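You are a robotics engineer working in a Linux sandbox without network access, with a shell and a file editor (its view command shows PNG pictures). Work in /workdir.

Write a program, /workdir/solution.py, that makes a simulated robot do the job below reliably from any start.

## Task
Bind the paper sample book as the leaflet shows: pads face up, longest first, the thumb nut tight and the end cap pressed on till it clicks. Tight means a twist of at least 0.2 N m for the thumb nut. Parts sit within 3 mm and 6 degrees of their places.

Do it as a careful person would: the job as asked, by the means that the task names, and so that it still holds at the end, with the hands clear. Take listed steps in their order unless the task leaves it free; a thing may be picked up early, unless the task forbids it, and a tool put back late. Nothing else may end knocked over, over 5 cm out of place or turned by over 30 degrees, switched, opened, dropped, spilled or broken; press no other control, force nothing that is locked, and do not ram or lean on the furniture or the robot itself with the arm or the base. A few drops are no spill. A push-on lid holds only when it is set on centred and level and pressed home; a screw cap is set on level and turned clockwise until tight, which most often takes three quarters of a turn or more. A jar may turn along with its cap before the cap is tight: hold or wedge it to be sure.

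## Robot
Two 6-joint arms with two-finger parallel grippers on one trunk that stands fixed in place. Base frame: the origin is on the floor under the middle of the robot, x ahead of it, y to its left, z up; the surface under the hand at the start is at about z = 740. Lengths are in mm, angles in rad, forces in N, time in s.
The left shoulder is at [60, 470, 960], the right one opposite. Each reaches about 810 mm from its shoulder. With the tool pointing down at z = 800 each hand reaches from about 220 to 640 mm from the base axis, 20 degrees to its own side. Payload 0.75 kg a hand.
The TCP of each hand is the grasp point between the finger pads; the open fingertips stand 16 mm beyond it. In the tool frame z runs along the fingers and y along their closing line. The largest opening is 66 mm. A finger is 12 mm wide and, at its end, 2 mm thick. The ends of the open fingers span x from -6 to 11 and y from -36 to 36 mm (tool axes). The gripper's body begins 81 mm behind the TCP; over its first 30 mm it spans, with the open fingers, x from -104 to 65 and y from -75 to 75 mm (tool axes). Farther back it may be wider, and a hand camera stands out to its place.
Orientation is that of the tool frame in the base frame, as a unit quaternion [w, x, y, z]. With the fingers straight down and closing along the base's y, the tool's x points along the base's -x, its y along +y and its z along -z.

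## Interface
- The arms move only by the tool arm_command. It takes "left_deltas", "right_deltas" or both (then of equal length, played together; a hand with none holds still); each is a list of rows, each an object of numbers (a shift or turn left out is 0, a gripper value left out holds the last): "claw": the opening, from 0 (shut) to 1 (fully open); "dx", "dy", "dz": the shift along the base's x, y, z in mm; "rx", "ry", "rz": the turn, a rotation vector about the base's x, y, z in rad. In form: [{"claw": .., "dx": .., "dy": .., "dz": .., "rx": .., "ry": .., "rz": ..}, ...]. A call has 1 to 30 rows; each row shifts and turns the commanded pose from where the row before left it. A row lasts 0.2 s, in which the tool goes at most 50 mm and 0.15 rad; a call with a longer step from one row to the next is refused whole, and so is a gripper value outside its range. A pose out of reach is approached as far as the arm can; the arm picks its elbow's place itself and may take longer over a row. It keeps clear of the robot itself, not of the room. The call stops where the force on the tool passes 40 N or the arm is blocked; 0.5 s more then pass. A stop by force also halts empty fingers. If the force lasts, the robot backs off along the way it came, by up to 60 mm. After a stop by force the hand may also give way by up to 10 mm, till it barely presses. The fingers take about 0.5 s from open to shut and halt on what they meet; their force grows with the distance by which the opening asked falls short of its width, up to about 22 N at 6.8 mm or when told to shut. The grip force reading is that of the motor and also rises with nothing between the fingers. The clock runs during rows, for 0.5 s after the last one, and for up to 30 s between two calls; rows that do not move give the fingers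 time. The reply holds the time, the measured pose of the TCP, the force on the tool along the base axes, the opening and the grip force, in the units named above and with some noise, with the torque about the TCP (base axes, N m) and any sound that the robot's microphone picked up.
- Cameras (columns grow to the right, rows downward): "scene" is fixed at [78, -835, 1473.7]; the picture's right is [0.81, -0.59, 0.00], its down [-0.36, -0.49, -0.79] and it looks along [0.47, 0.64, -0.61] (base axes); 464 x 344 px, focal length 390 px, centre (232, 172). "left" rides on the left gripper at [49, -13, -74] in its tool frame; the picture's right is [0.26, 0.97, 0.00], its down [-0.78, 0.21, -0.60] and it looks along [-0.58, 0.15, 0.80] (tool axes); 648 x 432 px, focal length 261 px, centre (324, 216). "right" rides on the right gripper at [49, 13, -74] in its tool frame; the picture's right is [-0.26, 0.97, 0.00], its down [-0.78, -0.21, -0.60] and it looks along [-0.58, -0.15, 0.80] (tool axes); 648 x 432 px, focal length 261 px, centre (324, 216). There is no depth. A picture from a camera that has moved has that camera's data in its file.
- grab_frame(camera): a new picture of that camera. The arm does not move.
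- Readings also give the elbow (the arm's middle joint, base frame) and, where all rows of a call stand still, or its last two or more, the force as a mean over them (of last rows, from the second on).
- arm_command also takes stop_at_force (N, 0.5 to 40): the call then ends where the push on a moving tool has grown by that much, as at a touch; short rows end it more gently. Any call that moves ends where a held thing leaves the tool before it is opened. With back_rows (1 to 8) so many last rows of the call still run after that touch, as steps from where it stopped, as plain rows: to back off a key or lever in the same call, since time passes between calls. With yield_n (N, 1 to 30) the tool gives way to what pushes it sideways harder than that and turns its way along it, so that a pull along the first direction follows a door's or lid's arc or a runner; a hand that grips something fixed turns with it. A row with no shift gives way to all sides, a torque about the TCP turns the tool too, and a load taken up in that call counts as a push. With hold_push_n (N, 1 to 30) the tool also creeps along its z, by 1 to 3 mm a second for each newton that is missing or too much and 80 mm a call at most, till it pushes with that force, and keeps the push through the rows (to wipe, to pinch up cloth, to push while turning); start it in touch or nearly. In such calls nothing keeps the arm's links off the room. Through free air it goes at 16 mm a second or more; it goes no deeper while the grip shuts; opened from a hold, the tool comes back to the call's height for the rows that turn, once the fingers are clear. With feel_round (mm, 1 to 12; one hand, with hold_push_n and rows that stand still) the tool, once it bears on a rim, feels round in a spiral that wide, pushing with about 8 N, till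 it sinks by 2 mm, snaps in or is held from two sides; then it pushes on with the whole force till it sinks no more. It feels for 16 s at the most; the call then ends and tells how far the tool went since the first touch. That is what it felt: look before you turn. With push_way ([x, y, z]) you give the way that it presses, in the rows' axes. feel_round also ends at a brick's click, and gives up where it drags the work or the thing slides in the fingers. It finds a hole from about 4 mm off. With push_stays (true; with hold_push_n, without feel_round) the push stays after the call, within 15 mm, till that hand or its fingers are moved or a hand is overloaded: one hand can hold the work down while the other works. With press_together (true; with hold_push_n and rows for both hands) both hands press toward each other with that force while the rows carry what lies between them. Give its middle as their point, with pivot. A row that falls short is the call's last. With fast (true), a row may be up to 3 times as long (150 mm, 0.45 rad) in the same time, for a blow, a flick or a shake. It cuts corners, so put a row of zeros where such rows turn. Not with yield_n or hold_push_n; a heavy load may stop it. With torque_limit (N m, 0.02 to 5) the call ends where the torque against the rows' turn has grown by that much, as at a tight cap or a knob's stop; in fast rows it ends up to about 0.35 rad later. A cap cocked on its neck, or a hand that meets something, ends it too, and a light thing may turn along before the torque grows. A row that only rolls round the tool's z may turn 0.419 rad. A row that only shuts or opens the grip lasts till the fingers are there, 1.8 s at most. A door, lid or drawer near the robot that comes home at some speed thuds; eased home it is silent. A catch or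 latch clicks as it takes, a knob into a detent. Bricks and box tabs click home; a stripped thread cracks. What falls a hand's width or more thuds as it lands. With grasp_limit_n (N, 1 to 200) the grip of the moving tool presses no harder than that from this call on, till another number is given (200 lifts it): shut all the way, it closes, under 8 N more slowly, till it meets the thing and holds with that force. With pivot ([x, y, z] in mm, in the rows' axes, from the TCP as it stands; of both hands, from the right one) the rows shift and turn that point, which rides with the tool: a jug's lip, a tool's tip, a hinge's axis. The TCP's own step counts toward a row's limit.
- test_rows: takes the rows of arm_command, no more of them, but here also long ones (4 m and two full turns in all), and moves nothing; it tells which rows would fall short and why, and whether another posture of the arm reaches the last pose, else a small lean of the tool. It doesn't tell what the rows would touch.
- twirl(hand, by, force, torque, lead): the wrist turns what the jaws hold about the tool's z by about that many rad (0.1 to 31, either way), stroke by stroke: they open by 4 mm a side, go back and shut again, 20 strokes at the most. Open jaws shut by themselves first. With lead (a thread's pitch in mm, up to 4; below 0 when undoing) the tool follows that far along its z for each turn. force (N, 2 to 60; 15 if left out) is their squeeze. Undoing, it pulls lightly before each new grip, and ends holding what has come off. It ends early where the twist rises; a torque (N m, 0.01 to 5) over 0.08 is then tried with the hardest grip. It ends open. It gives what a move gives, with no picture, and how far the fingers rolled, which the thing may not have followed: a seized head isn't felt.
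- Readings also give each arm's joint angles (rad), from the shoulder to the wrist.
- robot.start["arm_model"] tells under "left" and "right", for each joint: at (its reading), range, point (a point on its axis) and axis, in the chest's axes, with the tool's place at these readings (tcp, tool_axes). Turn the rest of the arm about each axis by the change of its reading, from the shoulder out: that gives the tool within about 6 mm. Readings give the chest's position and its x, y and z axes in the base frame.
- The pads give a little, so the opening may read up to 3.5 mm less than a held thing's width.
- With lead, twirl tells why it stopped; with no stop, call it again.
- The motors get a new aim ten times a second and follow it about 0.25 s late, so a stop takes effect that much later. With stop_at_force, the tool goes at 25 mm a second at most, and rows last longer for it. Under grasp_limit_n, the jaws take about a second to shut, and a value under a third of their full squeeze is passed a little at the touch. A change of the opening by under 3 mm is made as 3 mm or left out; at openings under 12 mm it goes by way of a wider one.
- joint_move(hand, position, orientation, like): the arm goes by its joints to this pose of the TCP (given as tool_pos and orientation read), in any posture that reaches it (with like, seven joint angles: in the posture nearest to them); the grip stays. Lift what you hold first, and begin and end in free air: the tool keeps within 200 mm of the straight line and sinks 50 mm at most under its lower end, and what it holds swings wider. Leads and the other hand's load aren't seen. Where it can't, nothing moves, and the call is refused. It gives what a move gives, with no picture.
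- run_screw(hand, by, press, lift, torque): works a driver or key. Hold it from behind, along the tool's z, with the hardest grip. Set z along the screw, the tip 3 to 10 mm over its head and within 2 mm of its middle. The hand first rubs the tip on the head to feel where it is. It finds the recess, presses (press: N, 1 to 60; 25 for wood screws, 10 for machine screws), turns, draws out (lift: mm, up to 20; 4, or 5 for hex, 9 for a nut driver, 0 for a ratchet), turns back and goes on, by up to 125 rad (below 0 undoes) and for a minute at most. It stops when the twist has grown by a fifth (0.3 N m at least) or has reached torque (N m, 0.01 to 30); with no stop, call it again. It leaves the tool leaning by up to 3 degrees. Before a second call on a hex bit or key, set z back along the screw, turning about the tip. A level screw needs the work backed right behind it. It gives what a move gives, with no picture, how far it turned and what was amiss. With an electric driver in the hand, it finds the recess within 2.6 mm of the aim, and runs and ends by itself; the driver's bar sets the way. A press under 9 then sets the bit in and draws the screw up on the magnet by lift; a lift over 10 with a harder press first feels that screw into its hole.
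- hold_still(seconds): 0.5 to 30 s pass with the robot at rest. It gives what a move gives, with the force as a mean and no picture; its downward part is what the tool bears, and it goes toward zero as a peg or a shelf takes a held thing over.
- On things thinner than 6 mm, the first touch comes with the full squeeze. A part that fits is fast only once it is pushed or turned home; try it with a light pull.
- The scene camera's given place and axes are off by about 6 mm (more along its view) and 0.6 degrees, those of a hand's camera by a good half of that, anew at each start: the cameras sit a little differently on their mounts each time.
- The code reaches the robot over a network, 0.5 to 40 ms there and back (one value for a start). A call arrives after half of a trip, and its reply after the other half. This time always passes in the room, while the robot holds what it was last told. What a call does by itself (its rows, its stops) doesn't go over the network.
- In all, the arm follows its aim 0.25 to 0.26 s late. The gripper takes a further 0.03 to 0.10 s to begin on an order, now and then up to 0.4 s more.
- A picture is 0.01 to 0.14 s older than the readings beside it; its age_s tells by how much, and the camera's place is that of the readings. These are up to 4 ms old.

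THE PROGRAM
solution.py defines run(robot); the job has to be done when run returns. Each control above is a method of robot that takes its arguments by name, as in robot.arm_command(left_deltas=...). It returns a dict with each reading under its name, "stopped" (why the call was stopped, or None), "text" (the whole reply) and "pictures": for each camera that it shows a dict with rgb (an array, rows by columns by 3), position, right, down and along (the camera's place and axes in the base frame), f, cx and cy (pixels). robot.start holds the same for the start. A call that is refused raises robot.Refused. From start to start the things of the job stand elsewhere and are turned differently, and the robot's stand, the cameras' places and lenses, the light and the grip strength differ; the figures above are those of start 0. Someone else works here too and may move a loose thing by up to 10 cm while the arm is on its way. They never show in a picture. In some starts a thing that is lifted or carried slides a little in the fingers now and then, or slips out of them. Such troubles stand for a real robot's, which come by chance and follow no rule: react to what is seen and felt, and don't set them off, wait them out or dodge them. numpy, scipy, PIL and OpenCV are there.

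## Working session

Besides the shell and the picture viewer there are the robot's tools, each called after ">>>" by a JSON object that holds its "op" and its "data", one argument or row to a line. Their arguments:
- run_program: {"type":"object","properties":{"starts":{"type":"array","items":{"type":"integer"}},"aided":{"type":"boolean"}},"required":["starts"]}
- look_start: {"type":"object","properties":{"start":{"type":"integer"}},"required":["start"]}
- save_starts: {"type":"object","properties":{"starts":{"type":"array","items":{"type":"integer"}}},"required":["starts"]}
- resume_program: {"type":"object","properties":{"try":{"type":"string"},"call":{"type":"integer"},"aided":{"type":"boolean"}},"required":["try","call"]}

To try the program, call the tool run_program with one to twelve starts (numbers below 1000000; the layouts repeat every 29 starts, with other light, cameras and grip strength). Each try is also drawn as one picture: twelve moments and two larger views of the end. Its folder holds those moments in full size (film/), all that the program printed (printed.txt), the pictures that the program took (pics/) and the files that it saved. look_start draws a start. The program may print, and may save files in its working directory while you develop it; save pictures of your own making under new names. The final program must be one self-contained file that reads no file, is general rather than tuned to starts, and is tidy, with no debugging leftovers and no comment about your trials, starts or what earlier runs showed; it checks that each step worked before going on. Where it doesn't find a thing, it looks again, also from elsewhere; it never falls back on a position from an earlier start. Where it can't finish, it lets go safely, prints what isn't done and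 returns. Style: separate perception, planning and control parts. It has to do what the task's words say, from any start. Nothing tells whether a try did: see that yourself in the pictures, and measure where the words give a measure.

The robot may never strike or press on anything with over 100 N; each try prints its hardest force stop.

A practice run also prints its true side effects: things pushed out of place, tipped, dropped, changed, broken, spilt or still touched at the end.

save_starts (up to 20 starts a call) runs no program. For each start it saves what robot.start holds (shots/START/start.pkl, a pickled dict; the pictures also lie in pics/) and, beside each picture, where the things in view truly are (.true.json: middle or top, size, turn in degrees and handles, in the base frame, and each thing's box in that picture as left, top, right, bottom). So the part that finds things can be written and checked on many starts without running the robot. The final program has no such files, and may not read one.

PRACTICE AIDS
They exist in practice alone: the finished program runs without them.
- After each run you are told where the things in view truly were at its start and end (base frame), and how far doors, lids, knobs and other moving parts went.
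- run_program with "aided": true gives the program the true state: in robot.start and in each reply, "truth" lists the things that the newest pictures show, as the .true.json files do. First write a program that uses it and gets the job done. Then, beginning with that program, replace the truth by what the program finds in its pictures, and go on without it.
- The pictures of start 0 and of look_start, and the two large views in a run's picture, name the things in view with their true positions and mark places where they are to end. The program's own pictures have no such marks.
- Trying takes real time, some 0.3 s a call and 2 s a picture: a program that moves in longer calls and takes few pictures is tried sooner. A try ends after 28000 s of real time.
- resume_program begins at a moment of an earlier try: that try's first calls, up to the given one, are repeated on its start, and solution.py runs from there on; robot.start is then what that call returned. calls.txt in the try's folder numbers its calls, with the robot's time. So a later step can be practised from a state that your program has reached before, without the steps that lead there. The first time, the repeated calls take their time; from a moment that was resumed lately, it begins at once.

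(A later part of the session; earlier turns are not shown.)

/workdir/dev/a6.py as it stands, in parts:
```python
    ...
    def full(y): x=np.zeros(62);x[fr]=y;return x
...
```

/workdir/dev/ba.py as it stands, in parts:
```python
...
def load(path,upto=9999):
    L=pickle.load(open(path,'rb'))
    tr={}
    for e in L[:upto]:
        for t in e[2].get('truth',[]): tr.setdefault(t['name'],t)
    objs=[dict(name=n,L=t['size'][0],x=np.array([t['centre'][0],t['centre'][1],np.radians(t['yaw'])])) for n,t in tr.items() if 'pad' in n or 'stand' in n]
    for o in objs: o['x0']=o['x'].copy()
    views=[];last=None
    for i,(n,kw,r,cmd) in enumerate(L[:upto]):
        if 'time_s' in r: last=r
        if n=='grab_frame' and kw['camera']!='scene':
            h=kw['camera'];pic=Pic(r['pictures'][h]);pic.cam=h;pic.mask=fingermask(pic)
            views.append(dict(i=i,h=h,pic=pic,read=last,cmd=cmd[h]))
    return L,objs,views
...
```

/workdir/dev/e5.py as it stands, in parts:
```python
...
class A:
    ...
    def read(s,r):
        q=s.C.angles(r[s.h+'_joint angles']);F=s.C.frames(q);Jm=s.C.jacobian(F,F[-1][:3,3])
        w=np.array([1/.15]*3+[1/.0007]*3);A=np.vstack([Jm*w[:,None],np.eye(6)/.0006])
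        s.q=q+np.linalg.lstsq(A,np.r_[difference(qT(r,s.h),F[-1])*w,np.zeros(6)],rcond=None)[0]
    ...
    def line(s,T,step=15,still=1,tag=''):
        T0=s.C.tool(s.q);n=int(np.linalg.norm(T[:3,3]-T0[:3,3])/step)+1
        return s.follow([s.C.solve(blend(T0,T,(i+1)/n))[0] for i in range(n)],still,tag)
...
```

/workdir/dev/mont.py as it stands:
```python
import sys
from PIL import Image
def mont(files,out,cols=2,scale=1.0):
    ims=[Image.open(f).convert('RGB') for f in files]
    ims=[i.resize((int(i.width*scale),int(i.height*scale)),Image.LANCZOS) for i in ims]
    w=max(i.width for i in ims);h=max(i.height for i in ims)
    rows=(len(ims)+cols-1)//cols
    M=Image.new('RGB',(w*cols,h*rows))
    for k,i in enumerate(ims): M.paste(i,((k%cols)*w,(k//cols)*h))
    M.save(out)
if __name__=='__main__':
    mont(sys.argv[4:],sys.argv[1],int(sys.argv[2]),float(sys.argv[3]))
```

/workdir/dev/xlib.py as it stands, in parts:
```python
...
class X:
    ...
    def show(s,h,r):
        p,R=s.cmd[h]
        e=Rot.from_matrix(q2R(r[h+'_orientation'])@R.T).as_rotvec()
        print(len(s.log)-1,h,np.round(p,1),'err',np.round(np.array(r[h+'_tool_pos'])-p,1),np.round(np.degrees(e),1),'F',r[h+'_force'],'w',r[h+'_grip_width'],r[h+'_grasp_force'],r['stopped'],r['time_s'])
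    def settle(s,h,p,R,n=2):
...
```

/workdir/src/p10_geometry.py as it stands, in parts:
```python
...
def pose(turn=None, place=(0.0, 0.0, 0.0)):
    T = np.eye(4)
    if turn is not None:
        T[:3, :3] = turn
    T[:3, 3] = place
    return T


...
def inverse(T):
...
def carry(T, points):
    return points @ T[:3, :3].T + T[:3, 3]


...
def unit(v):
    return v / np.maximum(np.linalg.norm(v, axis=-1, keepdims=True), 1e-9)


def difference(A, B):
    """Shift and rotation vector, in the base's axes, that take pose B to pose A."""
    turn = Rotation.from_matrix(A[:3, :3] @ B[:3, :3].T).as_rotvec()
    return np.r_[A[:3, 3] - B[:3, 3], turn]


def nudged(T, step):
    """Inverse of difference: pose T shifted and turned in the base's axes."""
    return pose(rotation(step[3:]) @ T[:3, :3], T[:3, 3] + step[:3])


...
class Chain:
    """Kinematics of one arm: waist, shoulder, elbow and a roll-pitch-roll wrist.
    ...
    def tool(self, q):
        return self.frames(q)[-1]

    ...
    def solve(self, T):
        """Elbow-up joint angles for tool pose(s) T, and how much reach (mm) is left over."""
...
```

```bash
cd /workdir/dev && cat > a12.py <<'EOF'
import pickle,numpy as np,glob
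exec(open('/workdir/src/p10_geometry.py').read())
np.set_printoptions(linewidth=220,suppress=True,precision=1)
d=sorted(glob.glob('/workdir/runs/009_*'))[-1]
L=pickle.load(open(d+'/log.pkl','rb'));h='right';C=Chain(L[0][2]['arm_model'][h],L[0][2]['chest position'])
for tag,qc,q,t in pickle.load(open(d+'/data.pkl','rb')):
    print(tag.ljust(5),(qc-q)*1000,difference(C.tool(qc),C.tool(q))*[1,1,1,1e3,1e3,1e3],t)
EOF
python3 a12.py
```

```text
zero  [  2.   -6.6   6.5   4.6 -13.   -6.1] [  0.5   1.9   1.4   7.4 -12.5   3.9] 8.1
zero  [  1.8  -6.8   6.2   4.5 -12.9  -6.1] [  0.7   1.8   1.5   7.4 -12.9   3.7] 8.8
zero  [  1.4  -7.    5.8   4.9 -13.3  -6.4] [  0.9   1.7   1.8   8.  -13.8   3.4] 9.6
zero  [ 1.1 -8.8 -2.4  4.9  0.  -5.6] [  0.8   1.7   4.9   8.  -10.3   4.9] 10.3
zero  [ 1.2 -8.6 -4.3  4.6  1.9 -4.2] [  1.    1.8   5.4   7.7 -10.1   4.1] 11.1
zero  [ 1.  -8.7 -4.4  4.6  2.  -4.2] [  1.1   1.7   5.5   7.7 -10.2   4. ] 11.8
zero  [ 1.  -8.7 -4.6  4.6  2.  -4.2] [  1.1   1.7   5.6   7.8 -10.5   3.9] 12.5
zero  [ 0.9 -8.9 -4.8  4.6  2.1 -4.2] [  1.2   1.7   5.7   7.9 -10.7   3.9] 13.3
zero  [ 0.9 -8.5 -6.   4.5  2.6 -4.2] [  1.4   1.8   5.8   7.9 -10.9   3.9] 14.0
zero  [ 1.2 -9.3 -6.1  5.2  2.6 -4.1] [  1.4   2.    6.3   8.8 -11.7   3.9] 14.7
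hold  [ 1.1 -9.5 -6.5  5.2  2.7 -4.1] [  1.5   2.    6.5   9.  -12.2   3.9] 16.3
hold  [ 1.1 -9.7 -6.7  5.2  2.8 -4.1] [  1.6   2.    6.6   9.1 -12.5   3.8] 17.8
hold  [ 0.5 -9.1 -8.5  4.9  4.4 -4.2] [  1.8   1.8   6.9   8.8 -12.1   3.8] 19.3
big   [ 3.7 -5.8 -0.3  5.2 -8.1  4.8] [  1.1   3.1   3.    7.8 -11.2  -4.5] 20.1
big   [ 4.7 -5.1  3.9  3.4 -9.5  8.6] [ 0.   2.8  1.4  4.8 -7.4 -7. ] 20.8
tiny  [ 3.6 -5.5  3.6  2.3 -9.5  7. ] [ 0.4  2.2  1.6  4.1 -8.7 -6.2] 21.5
tiny  [ 3.9 -6.3  3.9  2.7 -9.3  7.5] [ 0.2  2.4  1.9  4.6 -8.7 -6.5] 22.2
tiny  [ 4.4 -5.7  3.   3.1 -9.3  8.1] [ 0.3  2.7  1.9  5.  -8.8 -6.7] 23.0
tiny  [ 3.2 -7.1  3.1  3.6 -9.7  6.8] [  0.7   2.3   2.6   6.1 -10.5  -6.9] 23.7
tiny  [  3.7  -7.8   3.8   3.5 -10.6   7.3] [  0.6   2.5   2.7   6.1 -11.4  -7.2] 24.5
tiny  [  3.7  -7.9   3.8   3.8 -11.    7.7] [  0.7   2.6   2.7   6.4 -11.5  -7.7] 25.2
tiny  [  3.6  -7.7   3.3   4.4 -10.3   8. ] [  0.7   2.7   2.8   6.8 -10.9  -8.1] 25.9
tiny  [  3.3  -7.8   3.6   4.9 -10.6   7.1] [  0.7   2.6   2.8   7.4 -11.   -7.7] 26.7
tiny  [ 2.8 -7.8  3.2  5.5 -9.7  7.2] [  0.7   2.5   2.9   7.8 -10.4  -8.4] 27.4
tiny  [ 2.5 -7.4  2.5  5.9 -9.5  6.3] [  0.9   2.5   3.    8.4 -10.5  -7.9] 28.1
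tiny  [ 2.2 -7.3  2.9  6.5 -9.8  6.4] [  0.8   2.4   2.9   8.8 -10.2  -8.7] 28.9
tiny  [ 2.4 -7.4 -0.6  0.4 -2.8  7.2] [ 0.7  1.5  3.6  2.9 -8.5 -5.4] 29.6
tiny  [ 3.  -7.8 -0.3 -0.2 -3.3  8. ] [ 0.7  1.6  3.7  2.5 -9.1 -5.4] 30.3
tiny  [ 3.5 -7.9 -2.2 -0.2 -1.6  7.6] [ 0.8  1.9  4.3  2.7 -9.4 -4.2] 31.1
tiny  [ 3.8 -7.5 -3.1  0.6 -1.9  8. ] [ 1.   2.3  4.4  3.7 -9.9 -4.6] 31.8
tiny  [ 3.  -7.5 -3.   1.4 -2.1  5.5] [  1.2   2.1   4.4   4.6 -10.4  -3.4] 32.5
mid   [  0.8  -5.    1.6   9.4 -10.3  -2. ] [  1.3   2.4   2.3  11.9 -10.5  -3.3] 33.3
mid   [ 3.6 -4.3  3.3  4.5 -8.6  4.8] [ 0.1  2.5  1.3  5.8 -6.6 -4.9] 34.0
mid   [ 2.9 -5.8  5.1  5.8 -9.5  1. ] [-0.1  2.3  1.6  7.4 -7.6 -2.7] 34.8
mid   [ 3.8 -4.3 -2.5  6.4 -0.6  3.4] [ 0.1  3.1  3.   7.8 -3.9 -2.3] 35.5
mid   [ 1.8 -5.7  0.9  7.5 -7.8 -0. ] [ 1.   2.5  2.8 10.  -9.4 -3.3] 36.2
mid   [ 1.1 -3.5  0.6  7.  -2.1  1. ] [-0.1  1.8  1.8  7.4 -2.  -3.3] 37.0
mid   [  3.1  -7.    5.7   4.5 -11.    0.9] [ 0.1  2.2  1.9  6.9 -9.6 -2.8] 37.7
mid   [ 2.9 -4.7  0.5  5.9 -0.6  4.3] [-0.6  2.3  2.4  6.3 -1.1 -3.9] 38.4
mid   [ 2.1 -4.1  3.5  7.6 -5.6  3.2] [-0.5  2.1  1.4  7.5 -2.  -5.9] 39.2
mid   [ 2.4 -3.9  2.5  6.6 -6.5  5.3] [-0.1  2.2  1.5  7.1 -3.3 -7.5] 39.9
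mid4  [ 3.8 -5.   3.3  4.4 -4.8  5.9] [-0.8  2.3  1.7  4.9 -2.6 -5.2] 41.4
mid4  [ 4.  -5.4  1.6  4.5 -3.7  5.9] [-0.5  2.5  2.4  5.6 -3.3 -4.8] 43.0
mid4  [ 4.5 -4.   2.7  4.7 -8.7  7.5] [-0.2  2.8  1.4  5.7 -5.  -7.6] 44.5
mid4  [ 3.8 -4.  -1.   2.6 -2.4  2.3] [-0.   2.4  2.3  4.7 -4.9 -0.3] 46.0
mid4  [ 3.6 -4.5  0.3  2.6 -3.7  5.9] [-0.1  2.2  2.2  4.3 -4.1 -4.5] 47.6
mid4  [ 4.2 -4.8  3.4  2.8 -7.2  7.3] [-0.5  2.2  1.5  3.8 -4.3 -6.5] 49.1
mid4  [ 4.3 -3.6  0.1  1.5 -2.7  3.3] [-0.5  2.2  1.8  3.1 -3.8 -0.5] 50.6
mid4  [ 3.9 -2.8 -3.5 -0.8 -2.   7.6] [ 0.6  2.2  2.2  2.  -5.1 -3.5] 52.2
slow  [ 2.4 -7.3  1.2  7.2 -5.2 -1.6] [ 0.3  2.5  3.6 10.  -7.5 -1.6] 53.7
slow  [ 4.2 -4.1 -1.3  0.5 -4.   4.3] [ 0.3  2.3  2.3  3.5 -6.5 -1.5] 55.3
slow  [ 2.6 -2.3 -1.5  1.1 -4.8  4.7] [ 0.8  1.8  1.6  3.4 -5.4 -4.1] 56.8
slow  [ 1.9 -1.8 -0.   4.3 -8.  -1.3] [ 0.9  1.9  1.1  6.3 -7.3 -2.2] 58.3
slow  [ 4.   0.2 -1.3  3.9 -5.1 -0.4] [-0.1  2.6  0.5  4.8 -3.8  0.3] 59.9
slow  [ 2.7  0.4 -2.   2.3 -4.6  6.9] [ 0.5  1.9  0.5  2.7 -1.9 -6.7] 61.4
slow  [ 2.7 -0.8 -1.   2.1 -5.   1.4] [ 0.4  1.8  0.8  3.5 -4.4 -1.7] 62.9
slow  [ 4.4 -1.6 -0.2 -0.9 -7.8  7.7] [ 0.3  2.   0.7  1.3 -5.8 -5.2] 64.5
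```

```bash
cd /workdir && P=runs/006_start0/pics && python3 dev/mont.py v/m1.png 3 1 $P/092_right.png $P/094_right.png $P/096_right.png $P/098_right.png $P/101_right.png $(ls $P/*_left.png | tail -5 | head -1); python3 - <<'EOF'
import cv2
a=cv2.imread('/workdir/runs/006_start0/pics/092_right.png')
import numpy as np
g=(np.clip(a/255.,0,1)**.55*255).astype('uint8')
cv2.imwrite('/workdir/v/f.png',cv2.resize(g,None,fx=2.6,fy=2.6,interpolation=cv2.INTER_CUBIC))
EOF
```

```text
(no output)
```

View /workdir/v/m1.png

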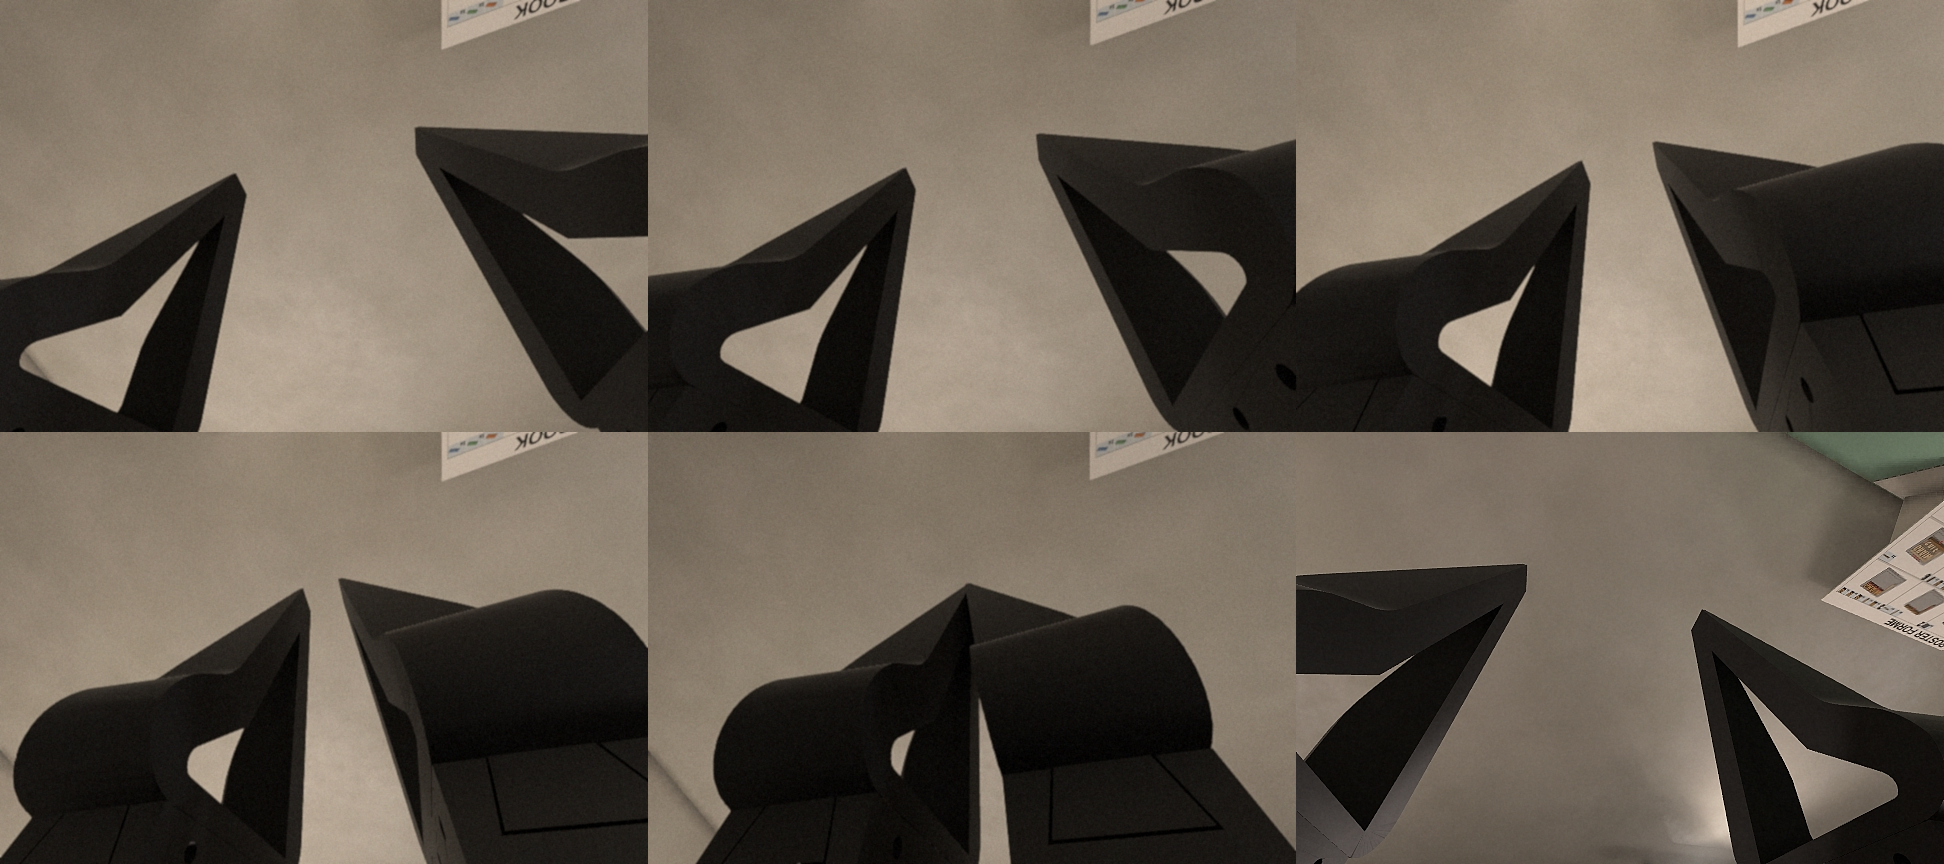

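View /workdir/v/f.png

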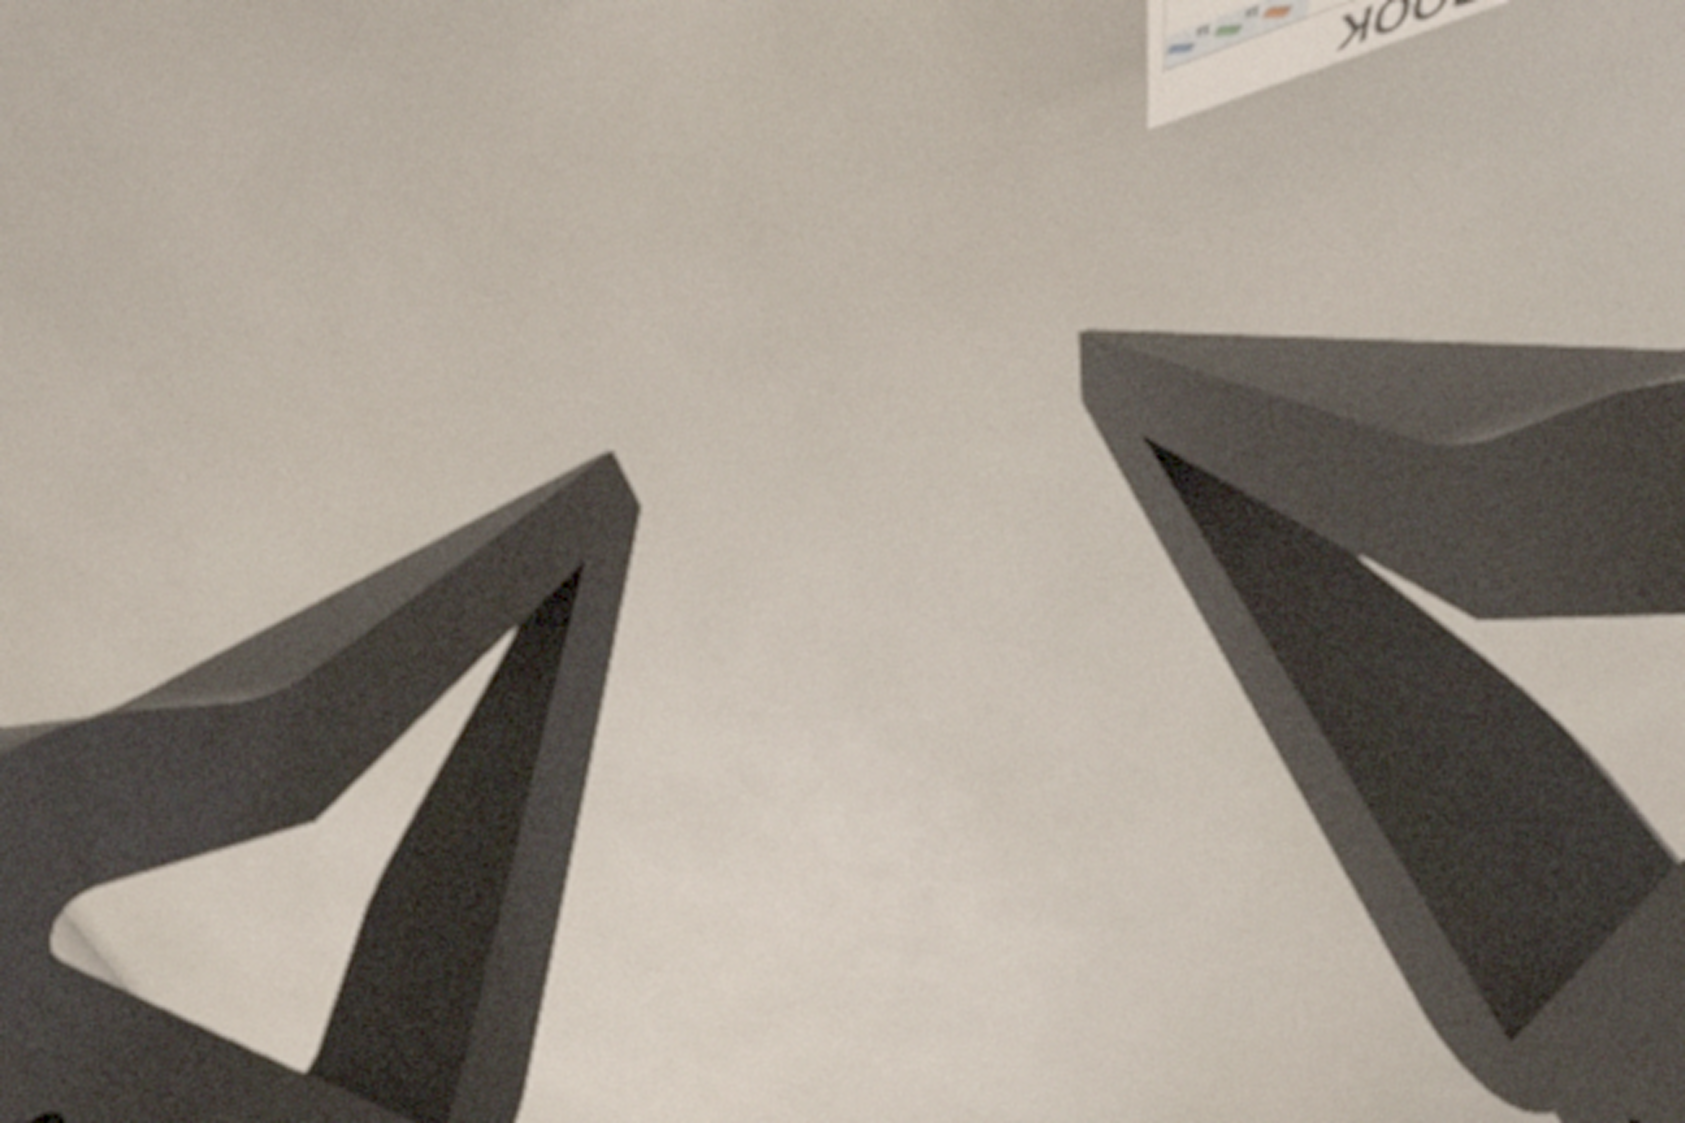

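```bash
cd /workdir && python3 dev/mont.py v/m1.png 5 0.6 $(for s in 1 2 3 4 6 7 8 9 10 11 12 13 14 15 16 17 18 19 20 21 22 23 24 25 26; do if [ $((s%3)) = 0 ]; then echo shots/$s/pics/000_right.png; else echo shots/$s/pics/000_left.png; fi; done)
```

```text
(no output)
```

View /workdir/v/m1.png

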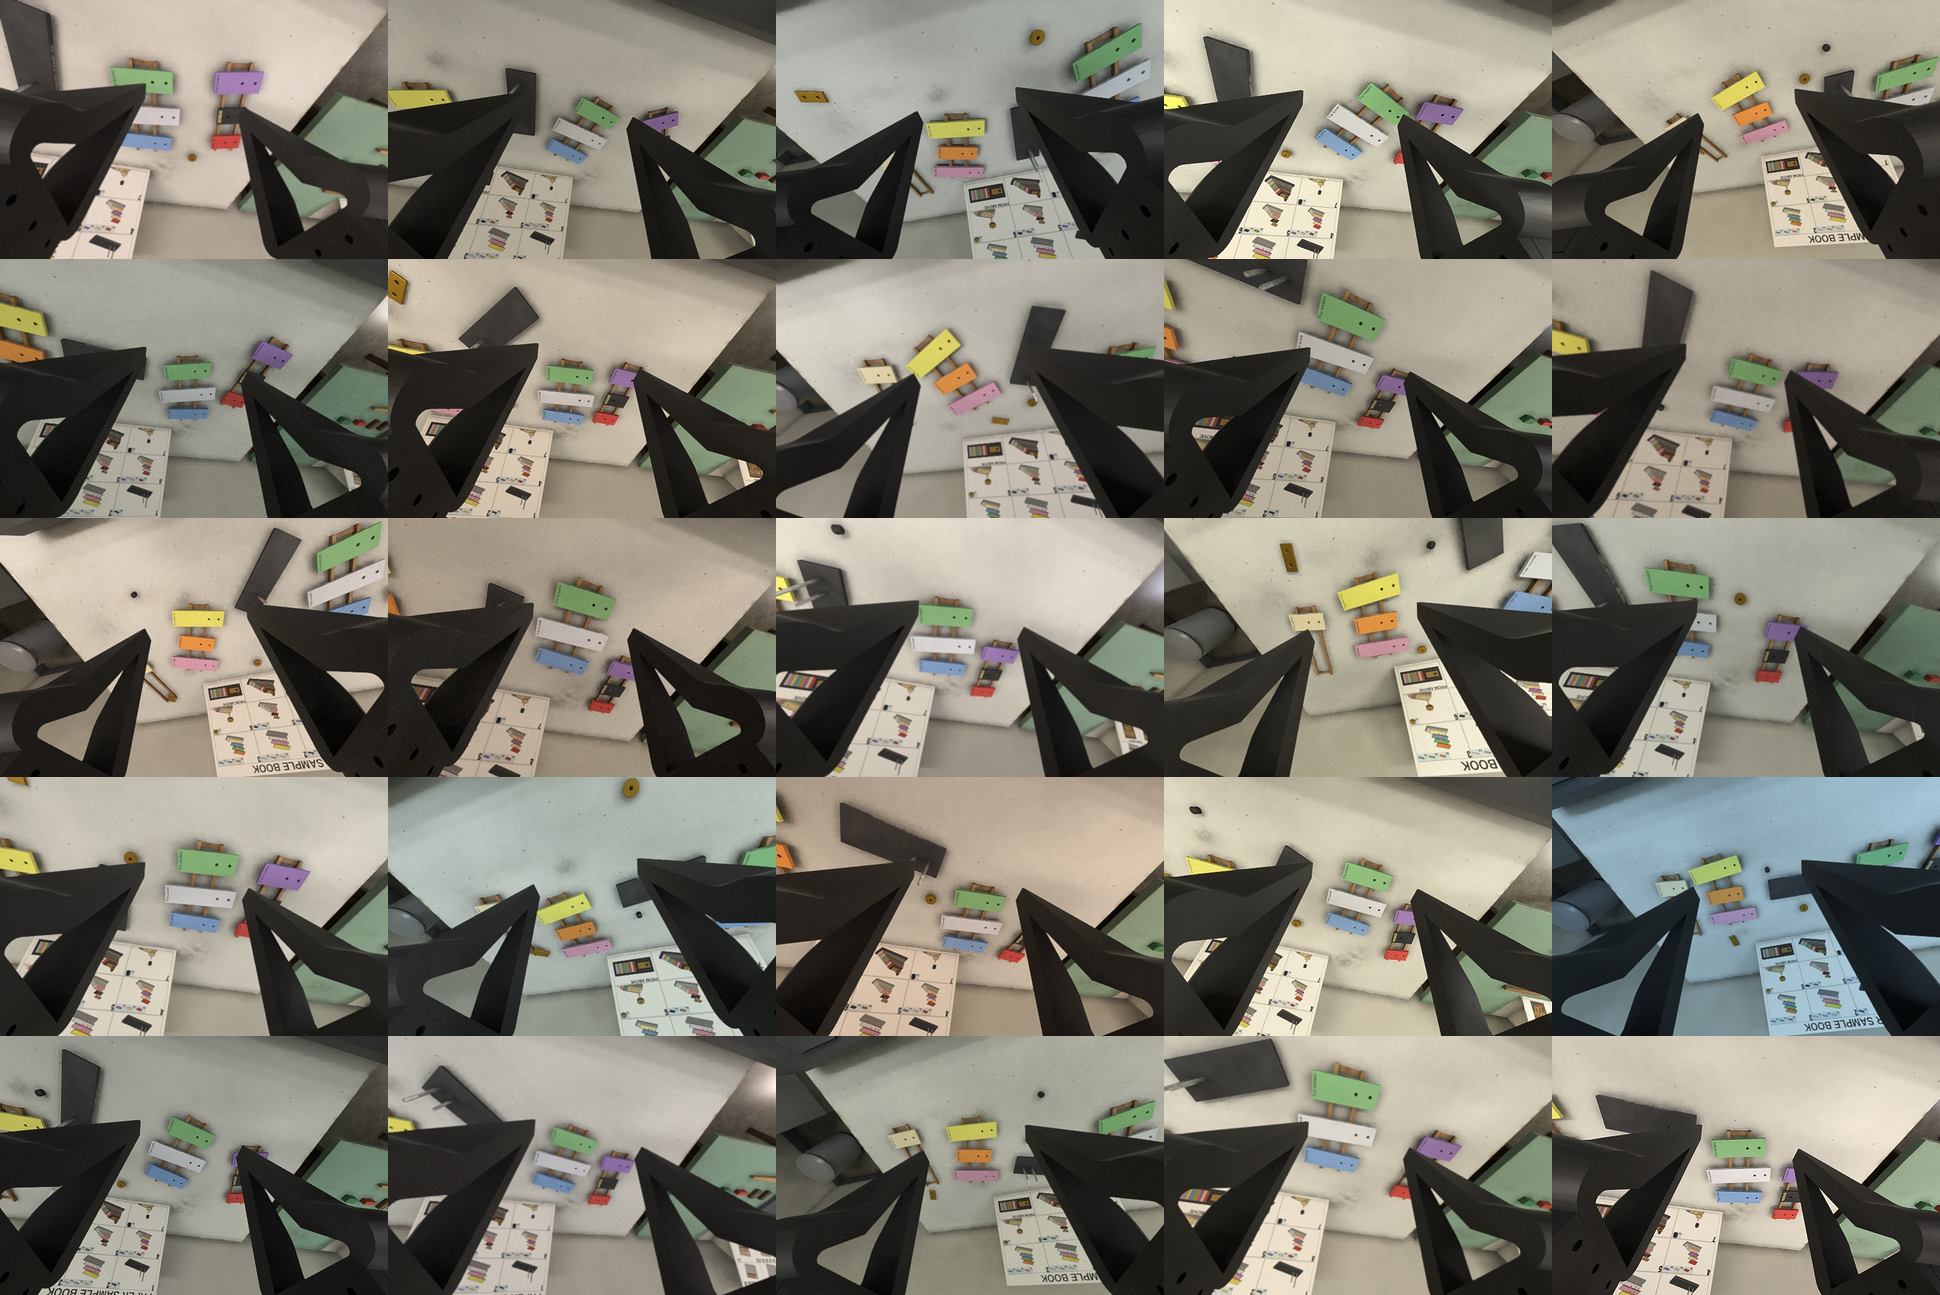

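```bash
cd /workdir/dev && cat > f1.py <<'EOF'
import pickle,numpy as np
exec(open('/workdir/src/p10_geometry.py').read())
from scipy.optimize import least_squares
np.set_printoptions(linewidth=220,suppress=True,precision=2)
def qT(r,h):
    q=r[h+'_orientation'];return pose(Rotation.from_quat([q[1],q[2],q[3],q[0]]).as_matrix(),r[h+'_tool_pos'])
def camT(p): return pose(Rotation.from_matrix(np.c_[p['right'],p['down'],p['along']]).as_matrix(),p['position'])
if __name__=='__main__':
  for h in('left','right'):
    Ms=[]
    for s in range(29):
        st=pickle.load(open(f'/workdir/shots/{s}/start.pkl','rb'));M=inverse(qT(st,h))@camT(st['pictures'][h]);Ms.append(M)
    d=np.array([difference(M,Ms[0]) for M in Ms]);print(h,Ms[0][:3,3],d.mean(0),d.std(0)*[1,1,1,57,57,57],abs(d).max(0)*[1,1,1,57,57,57])
  st=pickle.load(open(f'/workdir/shots/0/start.pkl','rb'));M=inverse(qT(st,'right'))@camT(st['pictures']['right'])
  def proj(P): c=carry(inverse(M),np.array(P,float));return 260.9*c[:2]/c[2]+[323.5,215.5]
  for n,a,b in(('A',(235.4,173.5),(415.8,127.3)),('B',(246,195.4),(416,154)),('D',(121.5,315.4),(568.5,237.7)),('W',(582/2.6,565/2.6),(1145/2.6,437/2.6))):
    r=least_squares(lambda p:np.r_[proj(p*[1,-1,1])-a,proj(p)-b],[0,33,0.]);print(n,r.x,r.fun)
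EOF
python3 f1.py
```

```text
left [ 48.66 -13.71 -73.88] [-0.31  0.89 -0.15 -0.    0.    0.  ] [0.57 0.54 0.2  0.06 0.07 0.08] [1.35 1.75 0.69 0.15 0.2  0.23]
right [ 48.25  12.89 -75.21] [ 0.41  0.08 -0.14 -0.    0.   -0.  ] [0.35 0.31 0.3  0.07 0.07 0.06] [1.03 0.61 0.77 0.16 0.2  0.15]
A [ 4.93 40.29 31.6 ] [-0.09 -0.36  0.08  0.32]
B [-5.26 38.93 28.22] [-0.14 -0.6   0.13  0.54]
D [  6.83  47.35 -40.02] [-0.03 -0.2   0.03  0.15]
W [-2.15 41.77  7.94] [-0.05 -0.22  0.04  0.19]
```

```bash
cd /workdir/dev && cat > f2.py <<'EOF'
from f1 import *
import scipy.sparse as sp
def sample(img,uv):
    uv=uv.astype(np.float32);return cv2.remap(img,uv[...,0],uv[...,1],cv2.INTER_LINEAR,borderMode=cv2.BORDER_REPLICATE)
st=pickle.load(open(f'/workdir/shots/0/start.pkl','rb'))
M0={h:pose(np.array(R).T,p) for h,R,p in(('left',[[.2562,.9666,0],[-.7756,.2056,-.5968],[-.5768,.153,.8024]],[48.4,-12.85,-74.03]),('right',[[-.2556,.9668,0],[-.7758,-.205,-.5967],[-.5769,-.1527,.8024]],[48.65,12.95,-75.35]))}
for h in M0: M0[h][:3,:3]=Rotation.from_matrix(M0[h][:3,:3]).as_matrix()
def proj(M,P): c=carry(inverse(M),P);return 260.9*c[...,:2]/np.maximum(c[...,2:],5)+[323.5,215.5]
M=M0['right'].copy();M[1,3]=10.8
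def tri(a,b): return least_squares(lambda p:np.r_[proj(M,p*[1,-1,1])-a,proj(M,p)-b],[0,33,0.]).x
def ray(b,y):
    d=M[:3,:3]@np.r_[(np.array(b)-[323.5,215.5])/260.9,1];return M[:3,3]+d*(y-M[1,3])/d[1]
def online(b,a0,a1):
    # point on right finger's pixel b whose mirror lies on the left line a0-a1
    a0,a1=np.array(a0),np.array(a1);n=unit(a1-a0)[::-1]*[1,-1]
    y=least_squares(lambda y:(proj(M,ray(b,y[0])*[1,-1,1])-a0)@n,[40.]).x[0];return ray(b,y)
A=tri((235.4,173.5),(415.8,127.3));B=tri((246,195.4),(416,154));D=tri((121.5,315.4),(568.5,237.7))
A2=online((640,135),(235.4,173.5),(38,275));B2=online((548,388),(246,195.4),(200,427));D2=online((530,217),(121.5,315.4),(197,242))
seg=np.array([[A,A2],[A,B],[B,B2],[D2,D]]);seg[:,:,1]-=33
print(seg)
OUT=np.array([[1,0,0.],[0,0,1],[-1,0,0],[-1,0,0]])
U=[np.linspace(.04,.9,24),np.linspace(.2,.8,6),np.linspace(.03,.9,24),np.linspace(.1,.9,8)]
def pts(seg,w):
    P=[];T=[];O=[];I=[]
    for sg in(1,-1):
        for k in range(4):
            p=seg[k,0]+U[k][:,None]*(seg[k,1]-seg[k,0]);m=np.array([1,sg,1])
            P.append((p+[0,w/2,0])*m);T.append(np.tile(unit(seg[k,1]-seg[k,0])*m,(len(p),1)));O.append(np.tile(OUT[k]*m if k!=1 else np.array([0,-1,0.2])*m,(len(p),1)));I+= [k]*len(p)
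    return np.concatenate(P),np.concatenate(T),np.concatenate(O),np.array(I)
def meas(v,seg,M,rng):
    P,T,O,I=pts(seg,v['w']);u=proj(M,P);t=unit(proj(M,P+.2*T)-u);n=t[:,::-1]*[1,-1];n*=np.sign(((proj(M,P+.2*O)-u)*n).sum(1))[:,None]
    s=np.arange(-rng-1.5,rng+1.51,.5);prof=sample(v['g'],u[:,None]+s[None,:,None]*n[:,None]);d=prof[:,2:]-prof[:,:-2];s=s[1:-1]
    d=d*(np.minimum(prof[:,:-2],1e9)<v['dark'])
    j=np.clip((d*np.exp(-.5*(s/rng/1.5)**2)).argmax(1),1,len(s)-2);i=np.arange(len(j));d=prof[:,2:]-prof[:,:-2];a,b,c=d[i,j-1],d[i,j],d[i,j+1]
    off=s[j]+np.clip(.25*(a-c)/np.minimum(a-2*b+c,-1e-6),-.5,.5);ok=(b>v['dark']*.1)&(u[:,0]>3)&(u[:,0]<644)&(u[:,1]<428)
    return n,(u*n).sum(1)+off,ok
V=[]
for s in range(29):
    st=pickle.load(open(f'/workdir/shots/{s}/start.pkl','rb'))
    for h in M0: V.append(dict(cam=(s,h),h=h,rgb=st['pictures'][h]['rgb'],w=st[h+'_grip_width']))
for s in(0,5):
    L=pickle.load(open(f'/workdir/runs/006_start{s}/log.pkl','rb'))
    for i,(n,kw,r,c) in enumerate(L):
        if n=='grab_frame' and L[i-1][2][kw['camera']+'_tool_pos'][2]>1050 and L[i-1][2][kw['camera']+'_grip_width']>20: h=kw['camera'];V.append(dict(cam=(s,h),h=h,rgb=r['pictures'][h]['rgb'],w=L[i-1][2][h+'_grip_width']))
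for v in V:
    v['g']=cv2.GaussianBlur(v['rgb'].astype(np.float32).mean(2),(0,0),.7);v['dark']=np.percentile(v['g'],80)*.75
cams=sorted({v['cam'] for v in V});X={c:np.zeros(6) for c in cams};SG=np.array([3,3,3,.01,.01,.01])
def fitcam(v,x,seg,rngs):
    for rng in rngs:
        n,tg,ok=meas(v,seg,nudged(M0[v['h']],x),rng);P=pts(seg,v['w'])[0]
        f=lambda x:np.r_[((proj(nudged(M0[v['h']],x),P)*n).sum(1)-tg)[ok]/max(.3,rng/5),x/SG]
        r=least_squares(f,x,loss='cauchy',x_scale=SG,max_nfev=10);x=r.x
    return x,(abs(r.fun[:-6])<3).sum()
for v in V[:58]:
    X[v['cam']],k=fitcam(v,np.zeros(6),seg,(45,30,15,8,4));v['k']=k
for it,rng in enumerate((6,4,3,2)):
    Ms=[meas(v,seg,nudged(M0[v['h']],X[v['cam']]),rng) for v in V];seg0=seg.copy()
    def f(p):
        sg=p[:24].reshape(4,2,3);out=[]
        for v,(n,tg,ok) in zip(V,Ms):
            i=cams.index(v['cam']);out.append(np.where(ok,(proj(nudged(M0[v['h']],p[24+6*i:30+6*i]),pts(sg,v['w'])[0])*n).sum(1)-tg,0)/.3/(1 if v['w']<60 else 2))
        return np.r_[np.concatenate(out),(p[24:].reshape(-1,6)/SG).ravel(),(p[:24]-seg0.ravel())/5]
    p0=np.r_[seg.ravel(),np.concatenate([X[c] for c in cams])];N=len(Ms[0][0])
    S=sp.lil_matrix((len(f(p0)),len(p0)))
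    for k,v in enumerate(V):
        i=cams.index(v['cam']);S[k*N:(k+1)*N,:24]=1;S[k*N:(k+1)*N,24+6*i:30+6*i]=1
    for k in range(len(p0)-24): S[len(V)*N+k,24+k]=1
    for k in range(24): S[len(V)*N+len(p0)-24+k,k]=1
    from scipy.optimize._numdiff import approx_derivative,group_columns
    S=S.tocsr();G=group_columns(S);p=p0
    for k in range(5):
        r=f(p);Jm=approx_derivative(f,p,method='2-point',abs_step=1e-5,sparsity=(S,G));w=np.ones(len(r));w[:len(V)*N]=1/(1+(r[:len(V)*N]/max(1,rng/2))**2)
        p=p-np.linalg.solve((Jm.T@sp.diags(w)@Jm).toarray(),Jm.T@(w*r))
    seg=p[:24].reshape(4,2,3)
    for i,c in enumerate(cams): X[c]=p[24+6*i:30+6*i]
    print(rng,'mad px',np.median(abs(r[:len(V)*N]))*.6);print(seg.reshape(4,6))
for h in M0:
    x=np.array([X[c] for c in cams if c[1]==h])*[1,1,1,57.3,57.3,57.3];print(h,x.mean(0),x.std(0),abs(x).max(0))
for s in(0,5,1,2): print(s,[X[(s,h)]*[1,1,1,57.3,57.3,57.3] for h in M0])
print([int((abs(r[k*N:(k+1)*N])<1.5).sum()-(~Ms[k][2]).sum()) for k in range(len(V))])
pickle.dump((seg,X,M0,V),open('finger.pkl','wb'))
EOF
time OMP_NUM_THREADS=1 python3 f2.py
```

```text
[[[ 11.9    1.2   15.39]
  [ 22.23  21.99 -35.1 ]]

 [[ 11.9    1.2   15.39]
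  [  3.22   0.07  12.58]]

 [[  3.22   0.07  12.58]
  [-22.56   7.36 -53.17]]

 [[ 12.25   6.2  -38.23]
  [ 13.55   7.11 -45.5 ]]]
6 mad px 0.09322186652474329
[[  6.98   0.6   19.64  18.27  23.99 -35.42]
 [ 14.32   0.89  17.65   2.51   0.47  16.6 ]
 [ -1.63  -0.04  16.21 -22.5    5.7  -42.57]
 [ 11.22   8.03 -53.29  12.56   8.61 -59.98]]
4 mad px 0.07204586233461896
[[  7.18   1.23  18.13  17.43  22.73 -31.91]
 [ 13.81   0.41  14.19  -1.06  -0.21  15.54]
 [ -0.9   -0.28  18.21 -22.18   5.65 -40.35]
 [ 13.59   8.15 -60.97  13.37   8.73 -62.34]]
3 mad px 0.06443286428236661
[[  7.05   0.83  18.91  17.32  22.49 -31.5 ]
 [ 13.87   0.26  15.76  -0.3   -0.05  15.11]
 [ -1.49  -0.1   16.27 -22.35   5.68 -40.94]
 [ 13.59   8.15 -60.97  13.37   8.73 -62.34]]
2 mad px 0.06029942536640931
[[  7.03   0.91  18.83  17.35  22.49 -31.57]
 [ 13.64   0.25  15.76  -0.64  -0.09  15.2 ]
 [ -1.45  -0.13  16.55 -22.2    5.65 -40.56]
 [ 13.59   8.15 -60.97  13.37   8.73 -62.34]]
left [ 0.67 -0.97 -0.91 -0.13 -0.02 -0.09] [2.07 2.15 2.49 0.19 0.18 0.21] [4.71 4.31 4.86 0.56 0.37 0.52]
right [-0.66 -0.12  0.9   0.08  0.01  0.11] [2.65 2.02 2.8  0.24 0.21 0.2 ] [5.6  3.7  6.84 0.54 0.53 0.57]
0 [array([-1.93,  2.39, -0.49, -0.2 , -0.09, -0.26]), array([-4.31, -1.99,  2.97,  0.07, -0.53,  0.07])]
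5 [array([-0.08, -3.73,  0.7 ,  0.13, -0.1 , -0.11]), array([-1.69,  2.42, -2.44, -0.03,  0.3 ,  0.17])]
1 [array([ 0.9 , -0.99, -4.58, -0.24, -0.03,  0.12]), array([ 5.6 , -0.89, -2.9 ,  0.25, -0.02,  0.05])]
2 [array([ 2.43,  0.26,  4.21, -0.28,  0.27, -0.03]), array([-3.46, -1.77,  6.29,  0.09, -0.23,  0.23])]
[87, 93, 90, 103, 82, 95, 88, 89, 97, 81, 91, 101, 88, 97, 76, 99, 90, 103, 85, 81, 98, 98, 89, 100, 88, 89, 91, 78, 92, 90, 89, 100, 92, 90, 84, 101, 88, 92, 90, 99, 85, 93, 88, 92, 88, 94, 88, 86, 96, 92, 95, 91, 78, 83, 95, 91, 83, 101, 104, 104, 100, 104, 104, 103, 104, 104, 104, 104, 104, 104]
real	0m25.584s
user	0m24.279s
sys	0m0.936s
```

```bash
cd /workdir/dev && cat > c1.py <<'EOF'
import pickle,numpy as np,cv2,collections,json
from f1 import *
# colour statistics: scatter of white-balanced log chroma inside truth boxes' eroded blobs
out=collections.defaultdict(list)
W=np.full((900,1100,3),255,np.uint8)
def xy(a,b): return (int(450+a*260),int(600-b*260))
for s in range(29):
    st=pickle.load(open(f'/workdir/shots/{s}/start.pkl','rb'))
    for h in('left','right'):
        im=cv2.GaussianBlur(st['pictures'][h]['rgb'].astype(np.float32),(0,0),1.)
        top=im[20:110].reshape(-1,3);g=top.mean(1);t=np.median(top[g>np.percentile(g,40)],0)
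        l=np.log((im+4)/(t+4));a=l[...,0]-l[...,1];b=l[...,1]-l[...,2];lum=l.mean(2)
        e=np.max([np.abs(cv2.Sobel(l[...,k],cv2.CV_32F,dx,1-dx)) for k in range(3) for dx in(0,1)],0)/8
        m=(e<.03)&(lum>-1.25)&(np.hypot(a,b)>.03);m[300:]=0
        n,lab,stt,cen=cv2.connectedComponentsWithStats(m.astype(np.uint8),connectivity=4)
        for k in range(1,n):
            if stt[k,4]<25: continue
            mm=lab==k;c=np.median(im[mm]/t*170,0).clip(0,255)
            cv2.circle(W,xy(np.median(a[mm]),np.median(b[mm])),2 if stt[k,4]<150 else 4,tuple(map(int,c[::-1])),-1)
for v in np.arange(-1.5,2.6,.5):
    cv2.line(W,xy(v,-1.1),xy(v,2.3),(200,200,200));cv2.line(W,xy(-1.7,v),xy(2.5,v),(200,200,200))
    cv2.putText(W,str(v),xy(v,-1.05),0,.5,(0,0,0));cv2.putText(W,str(v),xy(-1.6,v),0,.5,(0,0,0))
cv2.imwrite('/workdir/v/c.png',W)
EOF
python3 c1.py
```

```text
(no output)
```

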